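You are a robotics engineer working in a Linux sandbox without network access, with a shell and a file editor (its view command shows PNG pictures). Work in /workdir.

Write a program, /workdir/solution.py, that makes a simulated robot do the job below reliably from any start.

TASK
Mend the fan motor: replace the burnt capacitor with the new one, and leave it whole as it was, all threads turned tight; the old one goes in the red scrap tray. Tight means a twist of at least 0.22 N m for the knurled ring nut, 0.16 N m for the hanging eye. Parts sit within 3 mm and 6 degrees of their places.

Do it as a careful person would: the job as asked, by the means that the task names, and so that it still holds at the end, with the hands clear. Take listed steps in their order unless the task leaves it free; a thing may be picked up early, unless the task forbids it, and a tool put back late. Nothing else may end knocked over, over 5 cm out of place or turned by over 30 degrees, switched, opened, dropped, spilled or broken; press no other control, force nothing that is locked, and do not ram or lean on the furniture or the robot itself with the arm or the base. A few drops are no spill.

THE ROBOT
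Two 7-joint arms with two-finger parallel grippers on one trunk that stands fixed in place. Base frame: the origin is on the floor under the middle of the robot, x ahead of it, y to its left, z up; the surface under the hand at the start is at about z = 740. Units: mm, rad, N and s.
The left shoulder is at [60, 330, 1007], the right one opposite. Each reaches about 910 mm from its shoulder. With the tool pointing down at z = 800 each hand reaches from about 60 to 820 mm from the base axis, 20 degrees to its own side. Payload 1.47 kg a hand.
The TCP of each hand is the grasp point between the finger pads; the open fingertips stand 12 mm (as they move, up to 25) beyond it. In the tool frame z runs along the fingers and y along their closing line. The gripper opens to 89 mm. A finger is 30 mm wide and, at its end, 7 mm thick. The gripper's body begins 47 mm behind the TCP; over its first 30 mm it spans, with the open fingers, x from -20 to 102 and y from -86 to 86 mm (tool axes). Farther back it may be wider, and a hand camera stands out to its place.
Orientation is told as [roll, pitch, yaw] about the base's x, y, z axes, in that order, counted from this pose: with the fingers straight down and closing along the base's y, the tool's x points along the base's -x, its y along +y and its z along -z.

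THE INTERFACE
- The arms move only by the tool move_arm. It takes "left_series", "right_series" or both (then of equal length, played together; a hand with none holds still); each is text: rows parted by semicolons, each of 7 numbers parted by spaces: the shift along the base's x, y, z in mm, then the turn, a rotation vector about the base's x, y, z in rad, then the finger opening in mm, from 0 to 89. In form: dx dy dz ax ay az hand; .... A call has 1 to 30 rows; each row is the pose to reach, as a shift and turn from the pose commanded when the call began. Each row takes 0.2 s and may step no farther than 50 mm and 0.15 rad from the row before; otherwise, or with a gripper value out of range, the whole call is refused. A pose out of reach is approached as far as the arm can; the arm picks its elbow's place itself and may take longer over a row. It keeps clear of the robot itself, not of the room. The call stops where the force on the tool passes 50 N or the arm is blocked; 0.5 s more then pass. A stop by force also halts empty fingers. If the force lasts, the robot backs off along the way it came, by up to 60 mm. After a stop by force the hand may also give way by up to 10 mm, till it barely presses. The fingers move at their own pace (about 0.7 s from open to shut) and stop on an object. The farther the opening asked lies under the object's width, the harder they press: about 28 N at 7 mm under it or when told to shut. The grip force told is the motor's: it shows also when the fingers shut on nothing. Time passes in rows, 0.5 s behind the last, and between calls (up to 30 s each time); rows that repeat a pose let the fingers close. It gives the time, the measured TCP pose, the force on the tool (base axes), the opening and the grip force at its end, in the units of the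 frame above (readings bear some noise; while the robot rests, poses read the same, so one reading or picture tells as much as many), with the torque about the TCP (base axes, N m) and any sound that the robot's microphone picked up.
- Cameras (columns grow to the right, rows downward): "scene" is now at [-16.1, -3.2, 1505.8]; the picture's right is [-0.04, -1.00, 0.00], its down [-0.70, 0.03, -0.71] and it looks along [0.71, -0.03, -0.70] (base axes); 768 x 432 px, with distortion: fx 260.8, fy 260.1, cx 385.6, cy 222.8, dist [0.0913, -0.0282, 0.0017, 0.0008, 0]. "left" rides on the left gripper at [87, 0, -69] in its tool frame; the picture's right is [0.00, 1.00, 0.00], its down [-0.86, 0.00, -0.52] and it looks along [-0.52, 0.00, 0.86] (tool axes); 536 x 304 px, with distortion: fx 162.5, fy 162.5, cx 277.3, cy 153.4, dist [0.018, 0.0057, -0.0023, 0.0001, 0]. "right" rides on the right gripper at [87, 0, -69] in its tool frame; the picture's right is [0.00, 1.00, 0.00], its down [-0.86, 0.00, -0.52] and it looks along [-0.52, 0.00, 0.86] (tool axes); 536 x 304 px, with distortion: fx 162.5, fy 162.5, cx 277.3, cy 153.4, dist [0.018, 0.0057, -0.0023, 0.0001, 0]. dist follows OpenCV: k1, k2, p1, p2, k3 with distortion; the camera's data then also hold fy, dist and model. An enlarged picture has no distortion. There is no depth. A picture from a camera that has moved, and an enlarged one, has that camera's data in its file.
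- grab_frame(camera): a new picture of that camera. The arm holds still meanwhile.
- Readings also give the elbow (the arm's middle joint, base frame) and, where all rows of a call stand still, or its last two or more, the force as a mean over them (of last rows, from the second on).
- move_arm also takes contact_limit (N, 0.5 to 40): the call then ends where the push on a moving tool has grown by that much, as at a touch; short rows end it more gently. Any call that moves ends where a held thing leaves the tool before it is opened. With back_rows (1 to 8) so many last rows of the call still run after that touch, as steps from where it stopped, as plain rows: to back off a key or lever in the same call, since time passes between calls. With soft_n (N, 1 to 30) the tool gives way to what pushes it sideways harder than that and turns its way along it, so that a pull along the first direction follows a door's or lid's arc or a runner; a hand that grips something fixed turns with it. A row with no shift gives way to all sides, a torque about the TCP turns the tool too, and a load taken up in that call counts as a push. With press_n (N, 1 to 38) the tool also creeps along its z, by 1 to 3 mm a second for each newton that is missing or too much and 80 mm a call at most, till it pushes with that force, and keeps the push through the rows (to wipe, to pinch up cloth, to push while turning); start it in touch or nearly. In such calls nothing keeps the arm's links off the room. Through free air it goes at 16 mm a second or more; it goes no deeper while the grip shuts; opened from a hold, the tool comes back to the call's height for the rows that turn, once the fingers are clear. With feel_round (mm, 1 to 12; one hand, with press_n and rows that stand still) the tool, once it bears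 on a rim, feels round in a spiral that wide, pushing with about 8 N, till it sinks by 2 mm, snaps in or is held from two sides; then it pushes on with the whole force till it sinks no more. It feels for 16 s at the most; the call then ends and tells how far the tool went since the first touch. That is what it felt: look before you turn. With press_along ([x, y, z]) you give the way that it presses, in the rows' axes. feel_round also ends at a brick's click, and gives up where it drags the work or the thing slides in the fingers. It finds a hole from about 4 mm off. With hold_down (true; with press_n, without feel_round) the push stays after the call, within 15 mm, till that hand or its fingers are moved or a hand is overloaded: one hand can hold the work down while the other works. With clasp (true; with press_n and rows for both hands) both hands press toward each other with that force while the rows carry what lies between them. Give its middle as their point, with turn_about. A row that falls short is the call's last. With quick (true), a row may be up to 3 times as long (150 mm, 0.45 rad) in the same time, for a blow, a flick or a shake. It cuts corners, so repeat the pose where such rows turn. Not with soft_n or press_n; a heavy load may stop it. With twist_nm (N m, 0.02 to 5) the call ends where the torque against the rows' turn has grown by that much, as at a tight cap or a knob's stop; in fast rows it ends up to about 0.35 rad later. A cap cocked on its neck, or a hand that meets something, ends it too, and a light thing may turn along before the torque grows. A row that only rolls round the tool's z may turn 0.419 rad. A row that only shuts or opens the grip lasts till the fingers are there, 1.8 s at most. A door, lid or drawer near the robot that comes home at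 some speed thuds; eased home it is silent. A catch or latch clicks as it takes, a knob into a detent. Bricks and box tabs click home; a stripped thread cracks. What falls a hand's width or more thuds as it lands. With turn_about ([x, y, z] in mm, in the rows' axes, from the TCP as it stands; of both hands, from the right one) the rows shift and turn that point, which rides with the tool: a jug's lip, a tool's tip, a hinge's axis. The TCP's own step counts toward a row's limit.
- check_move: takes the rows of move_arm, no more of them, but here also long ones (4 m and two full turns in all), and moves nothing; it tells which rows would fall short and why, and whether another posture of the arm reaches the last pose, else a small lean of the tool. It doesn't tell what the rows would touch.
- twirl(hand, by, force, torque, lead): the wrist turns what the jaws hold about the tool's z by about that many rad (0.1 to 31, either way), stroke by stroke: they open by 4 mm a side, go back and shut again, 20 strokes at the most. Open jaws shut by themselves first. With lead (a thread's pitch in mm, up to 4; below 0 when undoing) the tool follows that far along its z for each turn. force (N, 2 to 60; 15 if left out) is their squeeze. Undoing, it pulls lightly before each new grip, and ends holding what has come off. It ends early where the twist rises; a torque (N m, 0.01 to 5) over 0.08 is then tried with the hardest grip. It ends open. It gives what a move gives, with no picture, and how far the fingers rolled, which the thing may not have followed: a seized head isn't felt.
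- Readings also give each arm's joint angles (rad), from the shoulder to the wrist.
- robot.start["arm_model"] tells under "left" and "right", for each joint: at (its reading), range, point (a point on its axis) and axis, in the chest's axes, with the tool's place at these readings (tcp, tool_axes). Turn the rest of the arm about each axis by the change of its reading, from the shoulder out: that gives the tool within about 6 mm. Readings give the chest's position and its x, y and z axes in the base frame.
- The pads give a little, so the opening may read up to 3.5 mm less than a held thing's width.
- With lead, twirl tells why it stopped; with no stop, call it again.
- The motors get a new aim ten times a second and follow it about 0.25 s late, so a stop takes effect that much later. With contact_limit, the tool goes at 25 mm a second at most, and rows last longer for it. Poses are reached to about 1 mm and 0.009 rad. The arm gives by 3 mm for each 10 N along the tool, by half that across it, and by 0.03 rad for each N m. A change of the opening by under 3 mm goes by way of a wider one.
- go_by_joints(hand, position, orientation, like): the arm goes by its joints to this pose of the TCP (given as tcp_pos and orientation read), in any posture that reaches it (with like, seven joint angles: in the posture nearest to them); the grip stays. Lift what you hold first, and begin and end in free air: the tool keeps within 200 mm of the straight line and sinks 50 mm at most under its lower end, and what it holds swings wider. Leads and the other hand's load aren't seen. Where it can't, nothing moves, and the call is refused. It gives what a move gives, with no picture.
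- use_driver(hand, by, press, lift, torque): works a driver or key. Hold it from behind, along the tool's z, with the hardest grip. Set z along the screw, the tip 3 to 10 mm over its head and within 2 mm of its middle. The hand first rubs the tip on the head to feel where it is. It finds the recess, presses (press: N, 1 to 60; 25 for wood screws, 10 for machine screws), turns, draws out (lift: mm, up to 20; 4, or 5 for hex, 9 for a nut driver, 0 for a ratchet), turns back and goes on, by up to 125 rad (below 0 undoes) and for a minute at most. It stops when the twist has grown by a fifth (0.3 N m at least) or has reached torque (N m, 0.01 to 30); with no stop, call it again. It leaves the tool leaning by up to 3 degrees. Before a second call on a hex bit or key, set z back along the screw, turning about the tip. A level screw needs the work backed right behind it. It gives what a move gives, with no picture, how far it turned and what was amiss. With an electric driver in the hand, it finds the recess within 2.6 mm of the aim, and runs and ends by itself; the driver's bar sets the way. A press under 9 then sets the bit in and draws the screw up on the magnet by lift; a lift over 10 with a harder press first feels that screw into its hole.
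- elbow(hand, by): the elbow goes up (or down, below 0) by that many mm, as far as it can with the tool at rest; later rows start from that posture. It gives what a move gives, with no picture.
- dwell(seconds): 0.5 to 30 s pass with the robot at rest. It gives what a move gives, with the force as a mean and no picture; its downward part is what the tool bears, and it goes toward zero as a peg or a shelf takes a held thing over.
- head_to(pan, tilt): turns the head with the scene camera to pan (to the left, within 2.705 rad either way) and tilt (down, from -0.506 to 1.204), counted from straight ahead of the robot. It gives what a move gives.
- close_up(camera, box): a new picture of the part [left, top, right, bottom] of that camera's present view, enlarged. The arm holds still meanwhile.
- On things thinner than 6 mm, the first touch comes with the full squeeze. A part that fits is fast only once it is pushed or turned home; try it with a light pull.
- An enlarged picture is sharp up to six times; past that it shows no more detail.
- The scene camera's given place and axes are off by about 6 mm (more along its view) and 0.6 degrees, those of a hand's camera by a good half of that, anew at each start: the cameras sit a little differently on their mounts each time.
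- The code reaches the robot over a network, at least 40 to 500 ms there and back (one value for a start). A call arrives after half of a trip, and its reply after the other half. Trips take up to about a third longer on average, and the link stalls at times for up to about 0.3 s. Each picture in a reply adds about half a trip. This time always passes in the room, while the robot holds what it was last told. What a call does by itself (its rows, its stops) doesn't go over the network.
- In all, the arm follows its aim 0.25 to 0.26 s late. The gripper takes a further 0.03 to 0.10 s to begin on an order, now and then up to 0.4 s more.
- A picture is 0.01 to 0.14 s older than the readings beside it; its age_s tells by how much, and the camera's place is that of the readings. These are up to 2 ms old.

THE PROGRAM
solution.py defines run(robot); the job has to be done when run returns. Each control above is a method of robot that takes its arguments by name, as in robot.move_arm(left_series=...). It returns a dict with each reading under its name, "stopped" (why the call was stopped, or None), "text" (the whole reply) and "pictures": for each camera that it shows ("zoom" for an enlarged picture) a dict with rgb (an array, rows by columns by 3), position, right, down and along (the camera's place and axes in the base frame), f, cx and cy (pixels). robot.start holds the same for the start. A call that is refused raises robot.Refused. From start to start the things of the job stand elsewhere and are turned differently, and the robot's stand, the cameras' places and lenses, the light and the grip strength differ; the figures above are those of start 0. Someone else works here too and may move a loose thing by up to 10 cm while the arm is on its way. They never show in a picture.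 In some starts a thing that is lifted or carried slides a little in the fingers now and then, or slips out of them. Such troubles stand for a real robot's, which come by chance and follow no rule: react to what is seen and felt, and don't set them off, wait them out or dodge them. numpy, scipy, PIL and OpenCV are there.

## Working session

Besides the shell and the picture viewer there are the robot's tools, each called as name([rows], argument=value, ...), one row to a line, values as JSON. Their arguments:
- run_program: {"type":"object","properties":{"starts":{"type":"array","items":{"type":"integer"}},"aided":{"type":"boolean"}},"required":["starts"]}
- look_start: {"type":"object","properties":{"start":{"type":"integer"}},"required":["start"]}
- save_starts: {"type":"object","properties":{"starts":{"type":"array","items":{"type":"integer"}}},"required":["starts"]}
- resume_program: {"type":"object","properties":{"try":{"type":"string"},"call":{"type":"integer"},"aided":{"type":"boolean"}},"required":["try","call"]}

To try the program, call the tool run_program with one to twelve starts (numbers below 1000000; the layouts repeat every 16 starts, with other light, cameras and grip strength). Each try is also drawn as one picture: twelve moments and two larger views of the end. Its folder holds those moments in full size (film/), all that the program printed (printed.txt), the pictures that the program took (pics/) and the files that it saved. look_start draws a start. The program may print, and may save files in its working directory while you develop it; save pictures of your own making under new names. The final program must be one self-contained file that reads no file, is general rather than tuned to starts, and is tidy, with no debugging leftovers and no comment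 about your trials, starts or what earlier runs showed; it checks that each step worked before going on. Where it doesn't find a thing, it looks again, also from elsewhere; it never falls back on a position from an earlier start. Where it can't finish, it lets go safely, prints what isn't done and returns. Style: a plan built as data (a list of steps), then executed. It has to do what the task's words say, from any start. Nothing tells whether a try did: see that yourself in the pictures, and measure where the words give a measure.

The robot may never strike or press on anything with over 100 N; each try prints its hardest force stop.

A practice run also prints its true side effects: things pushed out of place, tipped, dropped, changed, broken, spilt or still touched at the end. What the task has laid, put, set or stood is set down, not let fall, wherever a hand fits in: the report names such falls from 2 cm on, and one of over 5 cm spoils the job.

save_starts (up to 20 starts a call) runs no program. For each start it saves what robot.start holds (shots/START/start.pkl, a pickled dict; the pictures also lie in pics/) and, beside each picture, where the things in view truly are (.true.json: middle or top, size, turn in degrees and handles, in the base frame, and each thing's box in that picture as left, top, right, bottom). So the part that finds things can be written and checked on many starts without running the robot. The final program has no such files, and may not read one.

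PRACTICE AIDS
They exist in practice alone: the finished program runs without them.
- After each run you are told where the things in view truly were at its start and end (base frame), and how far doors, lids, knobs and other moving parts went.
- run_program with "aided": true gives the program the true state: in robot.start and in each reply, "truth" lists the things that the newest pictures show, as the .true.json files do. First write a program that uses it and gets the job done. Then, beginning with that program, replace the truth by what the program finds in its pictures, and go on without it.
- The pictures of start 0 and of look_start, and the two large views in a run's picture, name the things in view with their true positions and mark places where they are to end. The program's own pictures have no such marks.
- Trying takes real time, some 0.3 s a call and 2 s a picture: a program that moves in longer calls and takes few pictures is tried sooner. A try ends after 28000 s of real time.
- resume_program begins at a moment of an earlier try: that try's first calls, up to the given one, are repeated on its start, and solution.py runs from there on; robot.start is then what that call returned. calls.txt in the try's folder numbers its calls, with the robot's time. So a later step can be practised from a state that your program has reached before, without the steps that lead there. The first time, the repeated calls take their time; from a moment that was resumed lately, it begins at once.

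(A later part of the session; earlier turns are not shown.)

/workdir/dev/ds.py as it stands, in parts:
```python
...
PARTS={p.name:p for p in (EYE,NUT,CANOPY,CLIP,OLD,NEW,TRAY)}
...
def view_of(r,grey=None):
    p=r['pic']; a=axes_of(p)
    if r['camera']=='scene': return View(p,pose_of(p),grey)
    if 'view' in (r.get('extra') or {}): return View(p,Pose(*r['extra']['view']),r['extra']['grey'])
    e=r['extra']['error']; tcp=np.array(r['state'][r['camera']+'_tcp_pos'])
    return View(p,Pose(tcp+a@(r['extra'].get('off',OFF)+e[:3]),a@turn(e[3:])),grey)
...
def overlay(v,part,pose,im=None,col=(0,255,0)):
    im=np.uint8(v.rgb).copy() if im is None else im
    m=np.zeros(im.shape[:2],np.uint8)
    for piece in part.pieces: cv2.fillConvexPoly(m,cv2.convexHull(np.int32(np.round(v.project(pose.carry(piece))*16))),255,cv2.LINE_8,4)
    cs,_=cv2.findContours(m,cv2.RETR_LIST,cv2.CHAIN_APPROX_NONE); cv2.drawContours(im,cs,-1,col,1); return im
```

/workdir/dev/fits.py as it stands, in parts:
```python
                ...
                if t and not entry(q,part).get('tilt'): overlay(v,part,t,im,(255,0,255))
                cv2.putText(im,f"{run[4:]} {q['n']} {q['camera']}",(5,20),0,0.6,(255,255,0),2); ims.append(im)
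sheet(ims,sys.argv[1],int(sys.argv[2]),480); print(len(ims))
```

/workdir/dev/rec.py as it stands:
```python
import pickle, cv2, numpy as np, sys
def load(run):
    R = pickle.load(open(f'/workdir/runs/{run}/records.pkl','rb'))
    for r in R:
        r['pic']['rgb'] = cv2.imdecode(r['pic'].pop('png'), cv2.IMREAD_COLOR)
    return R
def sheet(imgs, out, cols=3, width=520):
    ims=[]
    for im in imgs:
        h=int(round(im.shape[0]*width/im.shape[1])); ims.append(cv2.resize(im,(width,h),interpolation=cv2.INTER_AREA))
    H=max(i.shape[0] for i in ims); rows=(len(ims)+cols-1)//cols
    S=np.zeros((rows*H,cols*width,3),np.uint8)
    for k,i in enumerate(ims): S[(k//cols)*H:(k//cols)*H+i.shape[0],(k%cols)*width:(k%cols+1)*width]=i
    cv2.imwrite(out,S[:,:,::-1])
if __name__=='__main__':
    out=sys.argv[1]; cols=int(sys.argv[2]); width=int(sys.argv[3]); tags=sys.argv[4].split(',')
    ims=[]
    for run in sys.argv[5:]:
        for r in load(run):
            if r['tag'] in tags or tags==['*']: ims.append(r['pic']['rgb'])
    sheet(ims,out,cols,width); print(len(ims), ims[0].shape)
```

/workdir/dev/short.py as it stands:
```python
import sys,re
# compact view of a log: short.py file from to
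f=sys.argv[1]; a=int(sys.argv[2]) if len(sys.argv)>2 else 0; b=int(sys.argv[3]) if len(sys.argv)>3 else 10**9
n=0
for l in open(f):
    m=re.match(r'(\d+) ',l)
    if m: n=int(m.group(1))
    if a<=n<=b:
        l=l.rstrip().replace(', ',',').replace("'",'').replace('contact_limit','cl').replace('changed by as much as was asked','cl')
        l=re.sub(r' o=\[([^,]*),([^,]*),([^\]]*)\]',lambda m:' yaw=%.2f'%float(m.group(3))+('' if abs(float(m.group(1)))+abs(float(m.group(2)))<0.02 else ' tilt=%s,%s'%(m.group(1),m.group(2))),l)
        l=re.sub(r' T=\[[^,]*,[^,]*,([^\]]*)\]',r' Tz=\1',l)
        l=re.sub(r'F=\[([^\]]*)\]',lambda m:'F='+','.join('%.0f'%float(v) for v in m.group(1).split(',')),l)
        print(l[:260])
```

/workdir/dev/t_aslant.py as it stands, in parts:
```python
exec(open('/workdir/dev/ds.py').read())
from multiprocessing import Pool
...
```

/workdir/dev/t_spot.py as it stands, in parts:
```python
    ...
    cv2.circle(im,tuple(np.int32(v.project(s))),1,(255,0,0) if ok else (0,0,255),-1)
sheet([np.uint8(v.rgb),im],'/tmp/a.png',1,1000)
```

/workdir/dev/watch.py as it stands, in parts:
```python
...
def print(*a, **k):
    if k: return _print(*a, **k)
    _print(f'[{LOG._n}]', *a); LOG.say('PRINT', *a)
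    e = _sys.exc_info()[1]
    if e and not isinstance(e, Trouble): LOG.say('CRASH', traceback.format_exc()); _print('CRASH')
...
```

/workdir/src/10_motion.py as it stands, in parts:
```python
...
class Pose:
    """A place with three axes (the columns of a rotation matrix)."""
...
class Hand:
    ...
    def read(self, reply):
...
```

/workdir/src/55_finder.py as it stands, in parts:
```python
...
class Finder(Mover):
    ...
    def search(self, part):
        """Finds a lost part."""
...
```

run_program(starts=[0,2,4,5,6,11,12,14,15,17,23,26], aided=true)

```text
start 0: the program ran to its end; ended at 1397 s after 706 calls; force stops 0; side effects: fan canopy on the floor; picture: runs/040_start0/film.png
truly, at the start (base frame, mm): canopy middle [700.0, 150.0, 840.0], turned -90.0 degrees; new capacitor middle [556.0, 76.0, 754.0], turned -96.0 degrees; knurled ring nut middle [700.0, 150.0, 884.0], turned -90.0 degrees; hanging eye middle [700.0, 150.0, 920.0], turned -90.0 degrees; fan scrap tray top [730.0, -210.0, 744.0], turned -90.0 degrees
truly, at the end (base frame, mm): canopy middle [-145.0, 1002.0, 38.0], turned 159.0 degrees; new capacitor middle [669.0, 150.0, 820.0], turned -90.0 degrees; retaining clip middle [669.0, 150.0, 822.0], turned 90.0 degrees; knurled ring nut middle [644.0, 343.0, 746.0], turned 116.0 degrees; hanging eye middle [531.0, 180.0, 766.0], turned -69.0 degrees; burnt capacitor middle [737.0, -217.0, 753.0], turned 91.0 degrees; fan scrap tray top [730.0, -210.0, 744.0], turned -90.0 degrees
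[103] Trouble: the hanging eye slipped out of the fingers.
[213] Trouble: the burnt capacitor slipped out of the fingers.
[311] Trouble: the clip slipped out of the fingers.
[360] Trouble: the canopy slipped out of the fingers.
[411] Trouble: the canopy is nowhere to be seen.
[471] Trouble: the canopy is nowhere to be seen.
[531] Trouble: the canopy is nowhere to be seen.
[583] Trouble: the canopy is nowhere to be seen.
[643] Trouble: the canopy is nowhere to be seen.
[704] Trouble: the canopy is nowhere to be seen.
[706] Not done: put on the canopy; screw on the ring nut and tighten it; screw on the hanging eye and tighten it.

start 2: the program ran to its end; ended at 1327 s after 620 calls; force stops 0; side effects: none; picture: runs/040_start2/film.png
truly, at the start (base frame, mm): canopy middle [600.0, 50.0, 840.0], turned -90.0 degrees; new capacitor middle [685.0, -113.0, 754.0], turned -58.0 degrees; knurled ring nut middle [600.0, 50.0, 884.0], turned -90.0 degrees; hanging eye middle [600.0, 50.0, 920.0], turned -90.0 degrees; fan scrap tray top [501.0, -200.0, 744.0], turned 177.0 degrees
truly, at the end (base frame, mm): canopy middle [416.0, 165.0, 778.0], turned -158.0 degrees; new capacitor middle [685.0, -113.0, 754.0], turned -58.0 degrees; retaining clip middle [569.0, 50.0, 822.0], turned -90.0 degrees; knurled ring nut middle [644.0, 250.0, 746.0], turned 118.0 degrees; hanging eye middle [404.0, 56.0, 766.0], turned -114.0 degrees; burnt capacitor middle [569.0, 50.0, 820.0], turned -90.0 degrees; fan scrap tray top [501.0, -200.0, 744.0], turned 177.0 degrees
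[176] Trouble: the canopy slipped out of the fingers.
[249] Trouble: the canopy is nowhere to be seen.
[322] Trouble: the canopy is nowhere to be seen.
[398] Trouble: the canopy is nowhere to be seen.
[473] Trouble: the canopy is nowhere to be seen.
[546] Trouble: the canopy is nowhere to be seen.
[618] Trouble: the canopy is nowhere to be seen.
[620] Not done: lift off the canopy; find the socket; pull off the clip; lay the burnt capacitor in the scrap tray; plug in the new capacitor; push on the clip; put on the canopy; screw on the ring nut and tighten it; screw on the hanging eye and tighten it.

start 4: the program ran to its end; ended at 1069 s after 561 calls; force stops 0; side effects: none; picture: runs/040_start4/film.png
truly, at the start (base frame, mm): canopy middle [600.0, 250.0, 840.0], turned -90.0 degrees; new capacitor middle [600.0, 50.0, 754.0], turned 164.0 degrees; knurled ring nut middle [600.0, 250.0, 884.0], turned -90.0 degrees; hanging eye middle [600.0, 250.0, 920.0], turned -90.0 degrees; fan scrap tray top [560.0, -54.0, 744.0], turned -180.0 degrees
truly, at the end (base frame, mm): canopy middle [600.0, 250.0, 840.0], turned -90.0 degrees; new capacitor middle [569.0, 250.0, 820.0], turned -90.0 degrees; knurled ring nut middle [600.0, 250.0, 884.0], turned 93.0 degrees; hanging eye middle [600.0, 250.0, 920.0], turned 95.0 degrees; burnt capacitor middle [559.0, -55.0, 753.0], turned 0.0 degrees; fan scrap tray top [560.0, -58.0, 744.0], turned -179.0 degrees
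[91] Trouble: the hanging eye slipped out of the fingers.
[172] Trouble: the ring nut slipped out of the fingers.
[232] Trouble: the burnt capacitor slipped out of the fingers.
[309] Trouble: the clip slipped out of the fingers.
[561] The fan motor is mended.

start 5: the program ran to its end; ended at 1287 s after 682 calls; force stops 0; side effects: none; picture: runs/040_start5/film.png
truly, at the start (base frame, mm): canopy middle [600.0, 200.0, 840.0], turned -90.0 degrees; new capacitor middle [480.0, 43.0, 754.0], turned 42.0 degrees; knurled ring nut middle [600.0, 200.0, 884.0], turned -90.0 degrees; hanging eye middle [600.0, 200.0, 920.0], turned -90.0 degrees; fan scrap tray top [630.0, -160.0, 744.0], turned -90.0 degrees
truly, at the end (base frame, mm): canopy middle [601.0, 200.0, 840.0], turned -99.0 degrees; new capacitor middle [569.0, 200.0, 820.0], turned -90.0 degrees; knurled ring nut middle [600.0, 200.0, 884.0], turned -51.0 degrees; hanging eye middle [600.0, 200.0, 920.0], turned 97.0 degrees; burnt capacitor middle [638.0, -158.0, 753.0], turned 91.0 degrees; fan scrap tray top [630.0, -160.0, 744.0], turned -90.0 degrees
[91] Trouble: the hanging eye slipped out of the fingers.
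[203] Trouble: the canopy slipped out of the fingers.
[230] Trouble: the clip slipped out of the fingers.
[267] Trouble: the burnt capacitor slipped out of the fingers.
[318] Trouble: the new capacitor slipped out of the fingers.
[466] Trouble: the ring nut slipped out of the fingers.
[587] Trouble: the hanging eye slipped out of the fingers.
[682] The fan motor is mended.

start 6: the program ran to its end; ended at 1280 s after 607 calls; force stops 0; side effects: burnt capacitor was dropped, not set down; picture: runs/040_start6/film.png
truly, at the start (base frame, mm): canopy middle [650.0, 250.0, 840.0], turned -90.0 degrees; new capacitor middle [451.0, 196.0, 754.0], turned -114.0 degrees; knurled ring nut middle [650.0, 250.0, 884.0], turned -90.0 degrees; hanging eye middle [650.0, 250.0, 920.0], turned -90.0 degrees; fan scrap tray top [654.0, 11.0, 744.0], turned -126.0 degrees
truly, at the end (base frame, mm): canopy middle [651.0, 250.0, 840.0], turned -90.0 degrees; new capacitor middle [619.0, 250.0, 820.0], turned -90.0 degrees; knurled ring nut middle [650.0, 250.0, 884.0], turned 101.0 degrees; hanging eye middle [650.0, 250.0, 920.0], turned 95.0 degrees; burnt capacitor middle [640.0, -10.0, 758.0], turned -27.0 degrees; fan scrap tray top [654.0, 11.0, 744.0], turned -126.0 degrees
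[95] Trouble: the hanging eye slipped out of the fingers.
[175] Trouble: the ring nut slipped out of the fingers.
[243] Trouble: the burnt capacitor slipped out of the fingers.
[305] Trouble: the clip slipped out of the fingers.
[495] Trouble: the fingers missed the hanging eye.
[607] The fan motor is mended.

start 11: the program ran to its end; ended at 1201 s after 626 calls; force stops 0; side effects: none; picture: runs/040_start11/film.png
truly, at the start (base frame, mm): canopy middle [600.0, 250.0, 840.0], turned -90.0 degrees; new capacitor middle [464.0, 359.0, 754.0], turned 61.0 degrees; knurled ring nut middle [600.0, 250.0, 884.0], turned -90.0 degrees; hanging eye middle [600.0, 250.0, 920.0], turned -90.0 degrees; fan scrap tray top [630.0, -110.0, 744.0], turned -90.0 degrees
truly, at the end (base frame, mm): canopy middle [599.0, 250.0, 840.0], turned 90.0 degrees; new capacitor middle [569.0, 250.0, 820.0], turned -90.0 degrees; knurled ring nut middle [600.0, 250.0, 884.0], turned -172.0 degrees; hanging eye middle [600.0, 250.0, 920.0], turned 94.0 degrees; burnt capacitor middle [629.0, -108.0, 753.0], turned -90.0 degrees; fan scrap tray top [630.0, -110.0, 744.0], turned -90.0 degrees
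[88] Trouble: the hanging eye slipped out of the fingers.
[147] Trouble: the ring nut slipped out of the fingers.
[167] Trouble: the canopy slipped out of the fingers.
[258] Trouble: the burnt capacitor slipped out of the fingers.
[286] Trouble: the fingers missed the burnt capacitor.
[361] Trouble: the clip slipped out of the fingers.
[626] The fan motor is mended.

start 12: the program ran to its end; ended at 1913 s after 829 calls; force stops 0; side effects: none; picture: runs/040_start12/film.png
truly, at the start (base frame, mm): canopy middle [700.0, 150.0, 840.0], turned -90.0 degrees; new capacitor middle [720.0, -40.0, 754.0], turned 133.0 degrees; knurled ring nut middle [700.0, 150.0, 884.0], turned -90.0 degrees; hanging eye middle [700.0, 150.0, 920.0], turned -90.0 degrees; fan scrap tray top [730.0, -210.0, 744.0], turned -90.0 degrees
truly, at the end (base frame, mm): canopy middle [700.0, 151.0, 840.0], turned -100.0 degrees; new capacitor middle [669.0, 150.0, 820.0], turned -90.0 degrees; knurled ring nut middle [700.0, 150.0, 884.0], turned -87.0 degrees; hanging eye middle [700.0, 150.0, 920.0], turned -91.0 degrees; burnt capacitor middle [731.0, -210.0, 758.0], turned 90.0 degrees; fan scrap tray top [730.0, -210.0, 744.0], turned -90.0 degrees
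[148] Trouble: the ring nut slipped out of the fingers.
[171] Trouble: the canopy slipped out of the fingers.
[207] Trouble: the burnt capacitor slipped out of the fingers.
[284] Trouble: the new capacitor slipped out of the fingers.
[331] Trouble: the clip slipped out of the fingers.
[549] Trouble: the ring nut did not go home.
[676] Trouble: the hanging eye slipped out of the fingers.
[709] Trouble: the hanging eye slipped out of the fingers.
[829] The fan motor is mended.

start 14: the program ran to its end; ended at 1222 s after 554 calls; force stops 0; side effects: fan scrap tray was pushed out of place; picture: runs/040_start14/film.png
truly, at the start (base frame, mm): canopy middle [650.0, 200.0, 840.0], turned -90.0 degrees; new capacitor middle [749.0, 51.0, 754.0], turned -28.0 degrees; knurled ring nut middle [650.0, 200.0, 884.0], turned -90.0 degrees; hanging eye middle [650.0, 200.0, 920.0], turned -90.0 degrees; fan scrap tray top [680.0, -160.0, 744.0], turned -90.0 degrees
truly, at the end (base frame, mm): canopy middle [651.0, 199.0, 840.0], turned -52.0 degrees; new capacitor middle [619.0, 200.0, 820.0], turned -90.0 degrees; knurled ring nut middle [569.0, -39.0, 746.0], turned -16.0 degrees; hanging eye middle [441.0, 206.0, 749.0], turned 59.0 degrees; burnt capacitor middle [498.0, -82.0, 758.0], turned 52.0 degrees; fan scrap tray top [488.0, -83.0, 744.0], turned -133.0 degrees
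[96] Trouble: the hanging eye slipped out of the fingers.
[198] Trouble: the clip slipped out of the fingers.
[217] Trouble: the burnt capacitor slipped out of the fingers.
[302] Trouble: the new capacitor slipped out of the fingers.
[410] Trouble: the canopy slipped out of the fingers.
[456] Trouble: the ring nut slipped out of the fingers.
[470] Trouble: the fingers cannot get at the ring nut.
[501] Trouble: the fingers met something at the ring nut.
[515] Trouble: the fingers missed the ring nut.
[527] Trouble: the fingers met something at the ring nut.
[539] Trouble: the fingers met something at the ring nut.
[551] Trouble: the fingers met something at the ring nut.
[554] Not done: screw on the ring nut and tighten it; screw on the hanging eye and tighten it.

start 15: the program ran to its end; ended at 1452 s after 650 calls; force stops 0; side effects: none; picture: runs/040_start15/film.png
truly, at the start (base frame, mm): canopy middle [650.0, 150.0, 840.0], turned -90.0 degrees; new capacitor middle [711.0, -26.0, 754.0], turned -177.0 degrees; knurled ring nut middle [650.0, 150.0, 884.0], turned -90.0 degrees; hanging eye middle [650.0, 150.0, 920.0], turned -90.0 degrees; fan scrap tray top [611.0, -168.0, 744.0], turned -179.0 degrees
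truly, at the end (base frame, mm): canopy middle [413.0, 221.0, 781.0], turned -121.0 degrees; new capacitor middle [711.0, -26.0, 754.0], turned -177.0 degrees; retaining clip middle [619.0, 150.0, 822.0], turned -90.0 degrees; knurled ring nut middle [467.0, 88.0, 746.0], turned 84.0 degrees; hanging eye middle [536.0, 187.0, 751.0], turned -4.0 degrees; burnt capacitor middle [619.0, 150.0, 820.0], turned -90.0 degrees; fan scrap tray top [611.0, -168.0, 744.0], turned -179.0 degrees
[96] Trouble: the hanging eye slipped out of the fingers.
[192] Trouble: the canopy slipped out of the fingers.
[266] Trouble: the canopy is nowhere to be seen.
[342] Trouble: the canopy is nowhere to be seen.
[419] Trouble: the canopy is nowhere to be seen.
[495] Trouble: the canopy is nowhere to be seen.
[571] Trouble: the canopy is nowhere to be seen.
[648] Trouble: the canopy is nowhere to be seen.
[650] Not done: lift off the canopy; find the socket; pull off the clip; lay the burnt capacitor in the scrap tray; plug in the new capacitor; push on the clip; put on the canopy; screw on the ring nut and tighten it; screw on the hanging eye and tighten it.

start 17: the program ran to its end; ended at 1925 s after 857 calls; force stops 0; side effects: none; picture: runs/040_start17/film.png
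truly, at the start (base frame, mm): canopy middle [600.0, 150.0, 840.0], turned -90.0 degrees; new capacitor middle [496.0, -126.0, 754.0], turned -133.0 degrees; knurled ring nut middle [600.0, 150.0, 884.0], turned -90.0 degrees; hanging eye middle [600.0, 150.0, 920.0], turned -90.0 degrees; fan scrap tray top [642.0, -92.0, 744.0], turned 92.0 degrees
truly, at the end (base frame, mm): canopy middle [525.0, 307.0, 786.0], turned -80.0 degrees; new capacitor middle [569.0, 150.0, 820.0], turned -90.0 degrees; retaining clip middle [569.0, 150.0, 822.0], turned -90.0 degrees; knurled ring nut middle [406.0, 153.0, 746.0], turned 85.0 degrees; hanging eye middle [624.0, 311.0, 766.0], turned -66.0 degrees; burnt capacitor middle [645.0, -92.0, 753.0], turned -87.0 degrees; fan scrap tray top [642.0, -92.0, 744.0], turned 92.0 degrees
[97] Trouble: the hanging eye slipped out of the fingers.
[201] Trouble: the clip slipped out of the fingers.
[241] Trouble: the burnt capacitor slipped out of the fingers.
[305] Trouble: the new capacitor slipped out of the fingers.
[430] Trouble: the canopy slipped out of the fingers.
[503] Trouble: the canopy is nowhere to be seen.
[577] Trouble: the canopy is nowhere to be seen.
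[648] Trouble: the canopy is nowhere to be seen.
[717] Trouble: the canopy is nowhere to be seen.
[785] Trouble: the canopy is nowhere to be seen.
[855] Trouble: the canopy is nowhere to be seen.
[857] Not done: put on the canopy; screw on the ring nut and tighten it; screw on the hanging eye and tighten it.

start 23: the program ran to its end; ended at 1035 s after 571 calls; force stops 0; side effects: none; picture: runs/040_start23/film.png
truly, at the start (base frame, mm): canopy middle [600.0, 200.0, 840.0], turned -90.0 degrees; new capacitor middle [390.0, 156.0, 754.0], turned -159.0 degrees; knurled ring nut middle [600.0, 200.0, 884.0], turned -90.0 degrees; hanging eye middle [600.0, 200.0, 920.0], turned -90.0 degrees; fan scrap tray top [630.0, -160.0, 744.0], turned -90.0 degrees
truly, at the end (base frame, mm): canopy middle [600.0, 199.0, 840.0], turned -75.0 degrees; new capacitor middle [569.0, 200.0, 820.0], turned -90.0 degrees; knurled ring nut middle [600.0, 200.0, 884.0], turned -136.0 degrees; hanging eye middle [600.0, 200.0, 920.0], turned 94.0 degrees; burnt capacitor middle [635.0, -159.0, 753.0], turned 180.0 degrees; fan scrap tray top [630.0, -160.0, 744.0], turned -90.0 degrees
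[97] Trouble: the hanging eye slipped out of the fingers.
[175] Trouble: the canopy slipped out of the fingers.
[213] Trouble: the burnt capacitor slipped out of the fingers.
[289] Trouble: the clip slipped out of the fingers.
[384] Trouble: the ring nut slipped out of the fingers.
[571] The fan motor is mended.

start 26: the program ran to its end; ended at 854 s after 500 calls; force stops 0; side effects: burnt capacitor was dropped, not set down; picture: runs/040_start26/film.png
truly, at the start (base frame, mm): canopy middle [700.0, 300.0, 840.0], turned -90.0 degrees; new capacitor middle [583.0, 229.0, 754.0], turned -73.0 degrees; knurled ring nut middle [700.0, 300.0, 884.0], turned -90.0 degrees; hanging eye middle [700.0, 300.0, 920.0], turned -90.0 degrees; fan scrap tray top [569.0, 72.0, 744.0], turned 140.0 degrees; red scrap tray middle [569.0, 72.0, 755.0], turned 140.0 degrees
truly, at the end (base frame, mm): canopy middle [701.0, 299.0, 840.0], turned -73.0 degrees; new capacitor middle [669.0, 300.0, 820.0], turned -90.0 degrees; knurled ring nut middle [700.0, 300.0, 884.0], turned -173.0 degrees; hanging eye middle [700.0, 300.0, 920.0], turned 95.0 degrees; burnt capacitor middle [590.0, 89.0, 758.0], turned -27.0 degrees; fan scrap tray top [569.0, 71.0, 744.0], turned 140.0 degrees
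[156] Trouble: the ring nut slipped out of the fingers.
[176] Trouble: the canopy slipped out of the fingers.
[201] Trouble: the clip slipped out of the fingers.
[216] Trouble: the burnt capacitor slipped out of the fingers.
[500] The fan motor is mended.
```

```bash
cd /workdir && cat > dev/natural.py <<'E'
import sys,re,glob,collections
cnt=collections.Counter(); tries=0
for run in sorted(sum((glob.glob(f'runs/{p}*') for p in sys.argv[1:]),[])):
    try: L=open(run+'/log.txt').read().split('\n')
    except FileNotFoundError:
        tries+=1
        for l in open(run+'/printed.txt'):
            m=re.search(r'the (.*) slipped',l)
            if m: cnt[m.group(1)]+=1
        continue
    tries+=1; step=''
    for i,l in enumerate(L):
        if '=====' in l: step=l.split('===== ')[1]
        m=re.search(r'PRINT Trouble: the (.*) slipped',l)
        if m and not any('INJECT' in k for k in L[i-3:i]):
            cnt[m.group(1)]+=1
            j=i-1
            while j>0 and not re.search(r'\[1: 0 0 0 0 0 0 0\] ',L[j]): j-=1
            t=lambda k: float(re.search(r't=(\S+)',k).group(1))
            calls=[k for k in L[j:i] if ' t=' in k]
            k=next((n for n,c in enumerate(calls) if float(re.search(r'op=(\S+)',c).group(1))<5),len(calls)-1)
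            p=lambda c: re.search(r'p=(\[[^\]]*\])',c).group(1)
            nxt=next((re.search(r'true tilt.*\]',x).group(0) for x in L[i:] if 'true tilt' in x and m.group(1) in x),'')
            print(run[5:],step[:24],'| call',k,'dt %.1f-%.1f'%(t(calls[k-1])-t(calls[0]),t(calls[k])-t(calls[0])),p(calls[k-1]),p(calls[k]),'|',nxt)
print(tries,cnt)
E
python3 dev/natural.py 022 023 024 025 026 027 032 034 037 038 039 040 | sed 's/, /,/g' | cut -c1-190
```

```text
022_start32 scrap | call 4 dt 4.1-6.5 [668.3,148.3,953.3] [470.4,107.1,799.9] | 
022_start39 put_aside ring nut | call 4 dt 7.0-8.2 [600.7,199.1,946.2] [600.0,199.5,946.5] | true tilt 0 at [644.0,392.0,746.0]
022_start39 mount hanging eye | call 2 dt 1.6-5.6 [404.2,265.1,808.4] [521.5,225.3,928.3] | true tilt 0 at [484.0,236.0,766.0]
022_start44 mount clip | call 2 dt 1.3-6.1 [500.1,57.7,798.8] [596.7,110.5,880.7] | true tilt 90 at [497.0,74.0,746.0]
023_start56 put_aside ring nut | call 8 dt 10.2-12.4 [563.3,342.8,792.1] [563.4,343.4,776.6] | true tilt 0 at [557.0,338.0,746.0]
024_start58 mount ring nut | call 2 dt 1.5-2.7 [523.0,427.0,792.0] [523.0,427.5,791.8] | true tilt 0 at [530.0,424.0,746.0]
025_start29 mount clip | call 4 dt 5.9-8.2 [663.5,335.7,794.9] [663.4,334.6,778.3] | true tilt 90 at [656.0,325.0,746.0]
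025_start46 put_aside canopy | call 2 dt 1.8-3.4 [650.1,199.7,894.3] [650.1,199.8,921.9] | true tilt 135 at [363.0,12.0,41.0]
025_start57 put_aside canopy | call 2 dt 2.2-4.2 [650.5,199.3,894.9] [649.9,199.4,926.3] | true tilt 0 at [421.0,346.0,778.0]
025_start57 mount new capacitor | call 2 dt 1.6-4.7 [530.0,-68.1,798.4] [610.2,170.0,950.4] | true tilt 0 at [576.0,58.0,754.0]
027_start68 scrap | call 3 dt 3.6-4.8 [569.7,249.2,866.0] [571.6,249.2,871.5] | true tilt 0 at [569.0,250.0,821.0]
027_start74 mount clip | call 2 dt 1.3-6.5 [469.2,200.1,798.4] [594.9,264.4,880.5] | true tilt 90 at [508.0,233.0,746.0]
027_start74 mount hanging eye | call 2 dt 1.2-4.3 [499.7,296.5,809.1] [614.7,298.1,923.9] | true tilt 102 at [535.0,337.0,749.0]
032_start14 put_aside ring nut | call 3 dt 5.3-6.8 [650.1,199.8,919.7] [648.6,200.2,945.3] | true tilt 0 at [593.0,29.0,746.0]
032_start14 put_aside ring nut | call 8 dt 12.2-13.7 [601.5,26.5,832.8] [601.2,27.2,831.9] | true tilt 0 at [593.0,29.0,746.0]
032_start14 mount canopy | call 2 dt 1.4-3.7 [418.0,343.7,845.3] [569.0,241.9,1007.4] | true tilt 0 at [473.0,267.0,778.0]
032_start14 mount canopy | call 2 dt 1.4-2.6 [419.2,57.3,845.4] [421.6,59.2,847.3] | true tilt 0 at [422.0,66.0,778.0]
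032_start4 mount canopy | call 2 dt 1.3-3.6 [368.2,106.8,844.7] [524.5,222.6,1011.8] | true tilt 0 at [440.0,155.0,778.0]
032_start5 mount hanging eye | call 2 dt 1.2-3.1 [404.0,201.4,808.4] [450.0,199.8,857.8] | true tilt 102 at [389.0,239.0,749.0]
032_start9 put_aside clip | call 5 dt 5.0-7.3 [591.2,181.9,890.2] [452.9,87.9,802.6] | true tilt 90 at [403.0,88.0,746.0]
034_start1 mount new capacitor | call 2 dt 1.2-4.7 [420.5,-41.0,793.1] [442.6,-36.0,793.3] | true tilt 90 at [409.0,-42.0,749.0]
034_start1 mount new capacitor | call 3 dt 3.2-5.5 [567.6,151.1,952.6] [569.8,149.1,919.3] | true tilt 2 at [569.0,150.0,827.0]
034_start5 put_aside canopy | call 5 dt 6.2-7.3 [568.1,206.1,1006.4] [568.2,206.1,1006.2] | true tilt 45 at [566.0,195.0,871.0]
034_start5 put_aside clip | call 5 dt 5.9-7.3 [528.9,415.5,790.4] [529.1,415.7,790.4] | true tilt 90 at [514.0,458.0,746.0]
034_start7 mount new capacitor | call 2 dt 1.2-3.7 [389.4,155.9,797.3] [429.4,166.6,832.7] | true tilt 0 at [408.0,160.0,754.0]
034_start9 mount ring nut | call 3 dt 2.2-3.3 [490.1,248.7,834.1] [497.5,246.3,843.9] | true tilt 0 at [507.0,268.0,746.0]
038_start12 topple hanging eye | call 6 dt 8.3-11.1 [673.8,150.4,976.6] [524.7,150.0,896.1] | 
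040_start0 mount clip | call 2 dt 1.2-3.2 [468.5,103.7,798.8] [509.4,112.5,816.0] | true tilt 0 at [474.0,107.0,756.0]
040_start12 mount hanging eye | call 2 dt 1.6-4.4 [515.8,104.8,808.6] [608.7,126.3,915.0] | true tilt 0 at [556.0,114.0,766.0]
040_start14 mount canopy | call 1 dt 0.0-2.3 [417.9,360.0,823.5] [417.7,359.7,845.5] | true tilt 0 at [421.0,361.0,778.0]
040_start5 mount hanging eye | call 3 dt 1.9-3.1 [449.4,201.7,834.7] [472.0,201.4,881.3] | true tilt 0 at [465.0,207.0,766.0]
89 Counter({'hanging eye': 9,'ring nut': 7,'canopy': 7,'clip': 6,'new capacitor': 6,'burnt capacitor': 2})
```

```bash
cd /workdir && python3 dev/short.py runs/040_start14/log.txt 454 530 | grep "# [FP=SI]\|soft_n: 12\|STOP" | sed 's/ j=.*j7=[-0-9.]*//; s/levels.*score/s/; s/{press_n.*soft_n: 12}//; s/cpu.*//' | cut -c1-170 | head -40; echo; python3 dev/short.py runs/040_start17/log.txt 428 505 | grep "# [FP=SI]" | sed 's/ j=.*j7=[-0-9.]*//; s/cpu.*//' | cut -c1-190 | head -14
```

```text
   # INJECT ring nut at [622.  99. 879.]
   # PRINT Trouble: the ring nut slipped out of the fingers.
   # FIT ring nut 2 views [576.2,49.3,774.2] tilt 0 s -0.39 o 0.00 f 0.50 BAD ERR [-128.8,138.3,34.2] yaw 1 true tilt 180 at [705.0,-89.0,746.0] 
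   # SIGHT ring nut [[705.0,-76.0,746.0],[704.0,-80.0,762.0]] t 180 at [705.0,-89.0,746.0]
   # FIT ring nut 2 views [704.3,-89.4,740.2] tilt 0 s 2.10 o 0.91 f 0.83 GOOD ERR [-0.7,-0.4,0.2] yaw 3 true tilt 180 at [705.0,-89.0,746.0] 
   # PRINT Trouble: the fingers cannot get at the ring nut.
   # FIT ring nut 2 views [704.9,-89.4,740.2] tilt 0 s 2.43 o 1.01 f 0.89 GOOD ERR [-0.1,-0.4,0.2] yaw 5 true tilt 180 at [705.0,-89.0,746.0] 
   # FIT ring nut 1 views [702.4,-89.9,744.2] tilt 0 s 2.78 o 1.02 f 0.93 GOOD ERR [-2.6,-0.9,4.2] yaw -6 true tilt 180 at [705.0,-89.0,746.0] 
   # PICK ring nut right tool [0.0,0.0,29.5] lean 0.00 width 36 tipping 0.00
   # SET ring nut [564.0,-40.0,740.2] yaw -0.54
489 t=1079.0 r [15: -0 -0 -37.5 0 0 0 0]{cl: 4.0} p=[564.3,-39.5,775.1] yaw=-0.55 F=0,0,0 Tz=0.03 op=37.9 STOP row 10 (right hand): changed by as much as was a
   # FIT ring nut 2 views [567.7,-39.8,740.2] tilt 0 s 1.32 o 0.64 f 0.73 GOOD ERR [-0.3,0.2,0.2] yaw 3 true tilt 180 at [568.0,-40.0,746.0] 
   # PICK ring nut left tool [0.0,0.0,25.7] lean 0.00 width 36 tipping 0.00
500 t=1104.5 l [6: 0.427 0.246 -28.1 0.0034 -0.0021 0.001 52]{cl: 8} p=[568.3,-39.9,792.2] yaw=2.60 F=0,1,2 Tz=0.0 op=52.1 STOP row 4 cl; the c
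   # PRINT Trouble: the fingers met something at the ring nut.
   # FIT ring nut 2 views [568.2,-39.2,740.2] tilt 0 s 1.36 o 0.65 f 0.75 GOOD ERR [0.2,-0.2,0.2] yaw 4 true tilt 180 at [568.0,-39.0,746.0] 
   # FIT ring nut 2 views [567.8,-39.1,740.2] tilt 0 s 1.06 o 0.64 f 0.64 GOOD ERR [-0.2,-0.1,0.2] yaw 3 true tilt 180 at [568.0,-39.0,746.0] 
   # PICK ring nut left tool [0.0,0.0,25.7] lean 0.00 width 36 tipping 0.00
   # PRINT Trouble: the fingers missed the ring nut.
   # FIT ring nut 2 views [568.8,-39.4,740.2] tilt 0 s 1.20 o 0.74 f 0.64 GOOD ERR [-0.2,-0.4,0.2] yaw -1 true tilt 180 at [569.0,-39.0,746.0] 
   # FIT ring nut 2 views [568.5,-39.3,740.2] tilt 0 s 1.57 o 0.76 f 0.73 GOOD ERR [-0.5,-0.3,0.2] yaw 1 true tilt 180 at [569.0,-39.0,746.0] 
   # PICK ring nut left tool [0.0,0.0,25.7] lean 0.00 width 36 tipping 0.00
526 t=1162.2 l [6: -0.288 0.711 -28.2 -0.0042 0.0027 -0.0014 52]{cl: 8} p=[569.1,-40.2,792.4] yaw=2.58 F=1,0,2 Tz=-0.01 op=52.0 STOP row 4 cl; the c
   # PRINT Trouble: the fingers met something at the ring nut.

   # INJECT canopy at [527. 276. 873.]
   # PRINT Trouble: the canopy slipped out of the fingers.
   # FIT canopy 2 views [616.3,177.3,753.2] tilt 0 levels [740.0,753.0,802.0] score 0.17 o 0.20 f 0.68 BAD ERR [91.3,-129.7,5.2] yaw -3 true tilt 8 at [525.0,307.0,786.0] 
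   # SIGHT canopy [[527.0,309.0,778.0],[551.0,174.0,846.0]] ilt 8 at [525.0,307.0,786.0]
   # FIT canopy 2 views [532.4,305.4,740.2] tilt 0 levels [740.0] score 0.82 o 0.35 f 0.90 BAD ERR [7.4,-1.6,-7.8] yaw 5 true tilt 8 at [525.0,307.0,786.0] 
   # FIT canopy 2 views [579.0,137.8,802.2] tilt 0 levels [740.0,753.0,802.0] score 0.29 o 0.22 f 0.73 BAD ERR [54.0,-169.2,54.2] yaw 7 true tilt 8 at [525.0,307.0,786.0] 
   # SIGHT canopy [[506.0,302.0,778.0],[534.0,130.0,843.0]] ilt 8 at [525.0,307.0,786.0]
   # FIT canopy 2 views [520.8,307.6,740.2] tilt 0 levels [740.0] score 0.86 o 0.35 f 0.91 BAD ERR [-4.2,0.6,-7.8] yaw -5 true tilt 8 at [525.0,307.0,786.0] 
   # FIT canopy 2 views [585.9,131.8,802.2] tilt 0 levels [740.0,753.0,802.0] score 0.40 o 0.23 f 0.75 BAD ERR [60.9,-175.2,54.2] yaw 5 true tilt 8 at [525.0,307.0,786.0] 
   # SIGHT canopy [[528.0,302.0,778.0],[568.0,111.0,847.0]] ilt 8 at [525.0,307.0,786.0]
   # FIT canopy 2 views [610.2,120.7,753.2] tilt 0 levels [740.0,753.0,802.0] score 0.38 o 0.24 f 0.87 BAD ERR [85.2,-186.3,5.2] yaw 7 true tilt 8 at [525.0,307.0,786.0] 
   # SIGHT canopy [[508.0,312.0,778.0],[579.0,69.0,834.0]] ilt 8 at [525.0,307.0,786.0]
   # FIT canopy 2 views [618.4,115.6,802.2] tilt 0 levels [740.0,753.0,802.0] score 0.53 o 0.26 f 0.82 BAD ERR [93.4,-191.4,54.2] yaw 5 true tilt 8 at [525.0,307.0,786.0] 
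   # SIGHT canopy [[637.0,98.0,847.0]] ilt 8 at [525.0,307.0,786.0]
```

```bash
cd /workdir && OMP_NUM_THREADS=1 python3 - <<'E'
exec(open('/workdir/dev/ds.py').read())
ims=[]
for run,lo,hi,name in (('040_start14',456,475,'nut'),('040_start17',430,450,'canopy'),('040_start15',192,215,'canopy'),('040_start2',176,200,'canopy')):
    R=load(run); k=0
    for i,r in enumerate(R):
        e=r.get('extra') or {}
        if 'part' in e and lo<=r['n']<=hi and name in e['part'] and k<2:
            k+=1
            for q in R[i-e['n']+1:i+1]:
                v=view_of(q); im=overlay(v,PARTS[e['part']],Pose(*e['pose']))
                cv2.putText(im,f"{run[4:]} {q['n']} {q['camera']}",(5,20),0,0.6,(255,255,0),2); ims.append(im)
sheet(ims,'/tmp/a.png',4,400); print(len(ims))
E
```

```text
16
```

View /tmp/a.png

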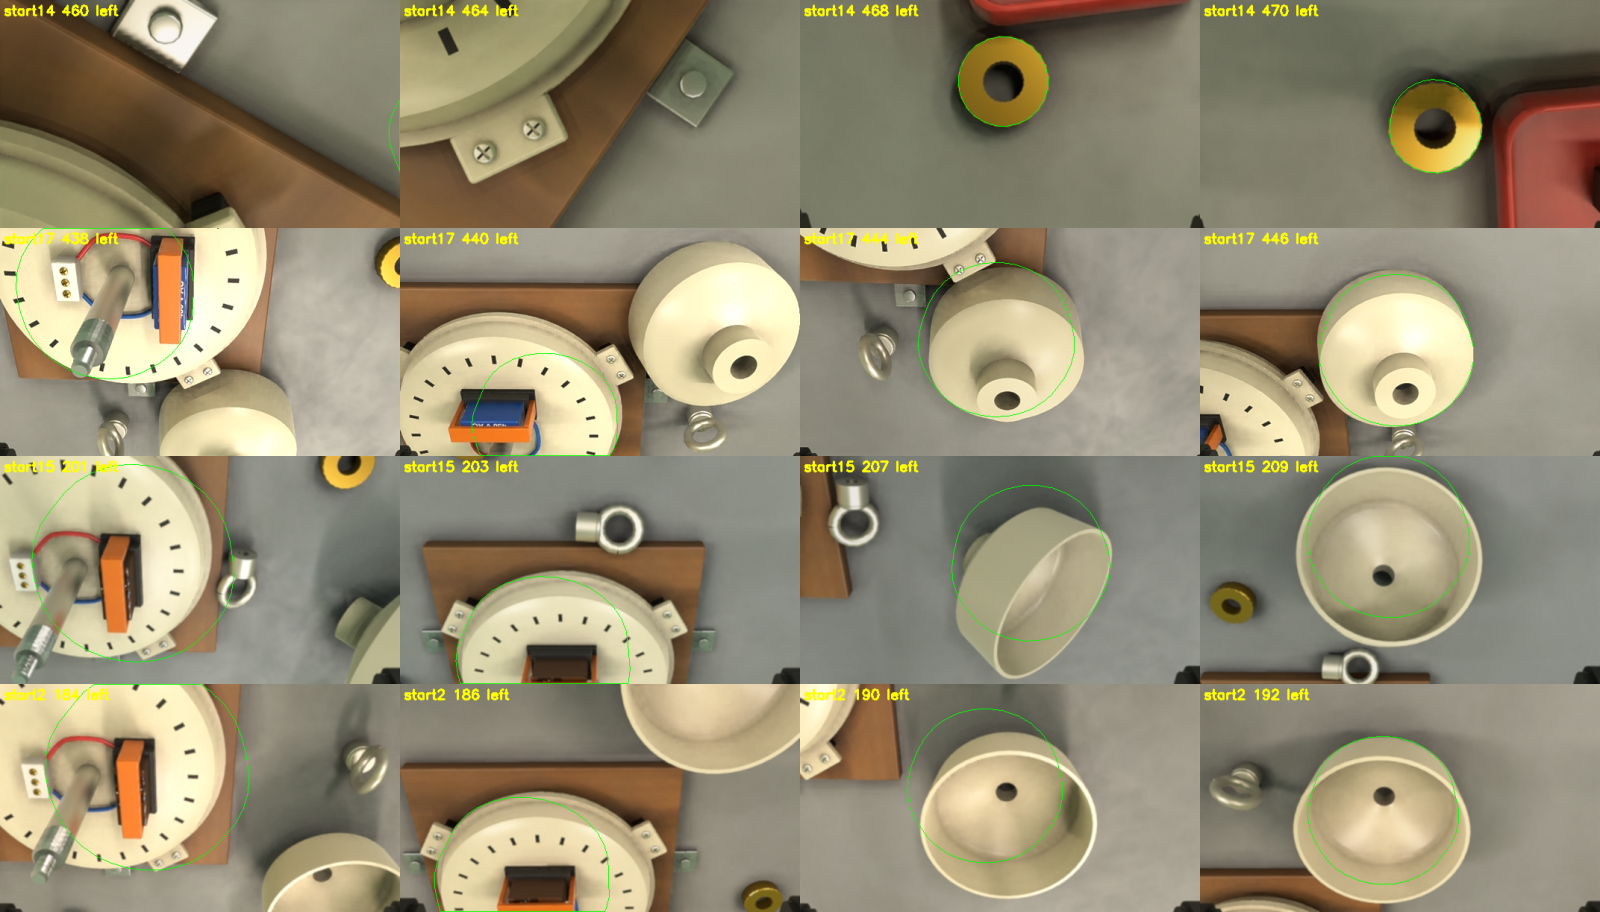

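```bash
cd /workdir && python3 dev/short.py runs/040_start14/log.txt 468 490 | sed 's/ j=.*j7=[-0-9.]*//; s/levels.*score/s/; s/cpu.*//' | grep -v close_up | cut -c1-170 | head -40
```

```text
469 t=1014.3 l [16: -14.4 -40.9 6.23 0.184 0.203 1.59 89] p=[688.4,-76.8,840.2] yaw=-3.07 tilt=0.0,0.306 F=-0,-1,1 Tz=-0.02 op=88.8
   # FIT ring nut 2 views [704.3,-89.4,740.2] tilt 0 s 2.10 o 0.91 f 0.83 GOOD ERR [-0.7,-0.4,0.2] yaw 3 true tilt 180 at [705.0,-89.0,746.0] 
   # PRINT Trouble: the fingers cannot get at the ring nut.
471 t=1021.4 l [16: 14.1 26.7 -6.38 -0.181 -0.203 -1.59 89] p=[702.8,-50.4,833.7] yaw=1.61 tilt=-0.005,0.546 F=0,-1,1 Tz=0.0 op=88.8
473 t=1026.2 l [16: -14.9 -40.3 7.13 0.178 0.208 1.59 89] p=[688.0,-90.9,840.8] yaw=-3.07 tilt=0.005,0.302 F=-1,-1,0 Tz=0.0 op=88.8
   # FIT ring nut 2 views [704.9,-89.4,740.2] tilt 0 s 2.43 o 1.01 f 0.89 GOOD ERR [-0.1,-0.4,0.2] yaw 5 true tilt 180 at [705.0,-89.0,746.0] 
475 t=1035.3 l [19: -418 631 309 -0.257 0.22 1.61 89] p=[268.0,542.5,1148.6] yaw=-1.45 F=0,0,-1 Tz=0.04 op=88.8
476 t=1036.9 l go_by_joints[1: ]{hand: left,position: [270.0,540.0,1150.0],orientation: [0.0,0.0,-1.2481944901923454],like: [-0.7853981633974483,-0.6,0.0,2.0,0.0,1.7,1.10
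477 t=1041.7 r [16: 433 451 -333 0.0017 -0.0032 -0.381 89] p=[703.2,-93.1,818.7] yaw=2.86 F=0,0,-0 Tz=0.04 op=88.7
   # FIT ring nut 1 views [702.4,-89.9,744.2] tilt 0 s 2.78 o 1.02 f 0.93 GOOD ERR [-2.6,-0.9,4.2] yaw -6 true tilt 180 at [705.0,-89.0,746.0] 
   # PICK ring nut right tool [0.0,0.0,29.5] lean 0.00 width 36 tipping 0.00
479 t=1049.5 r [20: -0.613 2.54 -6.61 0.0013 0.003 2.73 72] p=[703.0,-86.5,809.7] yaw=-0.70 F=0,0,0 Tz=-0.03 op=71.9
480 t=1051.3 r [5: -0.566 -3.42 0.736 0.0036 0.0008 0.681 72] p=[701.3,-90.4,809.9] yaw=-0.01 F=0,-1,1 Tz=0.03 op=71.9
481 t=1053.0 r [4: 1.13 0.476 -15.5 0.002 0.003 -0.003 72]{cl: 8} p=[703.3,-88.6,794.4] yaw=-0.02 F=0,-1,-0 Tz=0.0 op=71.9
482 t=1055.0 r [5: -0.866 -1.32 -20.7 0.0019 -0.005 0.001 72]{cl: 8} p=[702.2,-90.4,774.6] yaw=-0.01 F=-0,1,0 Tz=-0.01 op=71.9
483 t=1056.2 r [1: 0.187 0.381 -0.718 -0.004 0.0033 -0.0008 72] p=[702.6,-90.4,773.3] yaw=-0.02 F=0,0,0 Tz=0.0 op=71.9
484 t=1062.1 r [1: 0 0 0 0 0 0 0] p=[702.6,-89.8,774.3] yaw=-0.02 F=-1,-1,2 Tz=-0.05 op=37.9
485 t=1063.5 r [3: 0 0 22 0 0 0 0] p=[702.3,-90.2,794.1] yaw=-0.02 F=-1,-1,-3 Tz=0.03 op=37.9
   # SET ring nut [564.0,-40.0,740.2] yaw -0.54
486 t=1068.2 r [19: -87.2 -32.6 356 0 0 0 0] p=[614.7,-123.9,1151.8] yaw=-0.02 F=0,-1,-2 Tz=-0.02 op=37.9
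487 t=1071.8 r go_by_joints[1: ]{hand: right,position: [270.0,-540.0,1150.0],orientation: [0.0,0.0,-1.9269908169872418],like: [-0.7853981633974483,-0.6,0.0,2.0,0.0,1.7,-2
488 t=1076.0 r [16: 294 500 -356 0.0034 0.0035 1.39 0] p=[565.1,-40.3,795.8] yaw=-0.54 F=0,0,-1 Tz=-0.01 op=37.9
489 t=1079.0 r [15: -0 -0 -37.5 0 0 0 0]{cl: 4.0} p=[564.3,-39.5,775.1] yaw=-0.55 F=0,0,0 Tz=0.03 op=37.9 STOP row 10 (right hand): changed by as much as was a
490 t=1081.0 r [1: 0 0 0 0 0 0 48] p=[563.0,-39.7,774.1] yaw=-0.55 F=0,1,0 Tz=0.03 op=48.4
```

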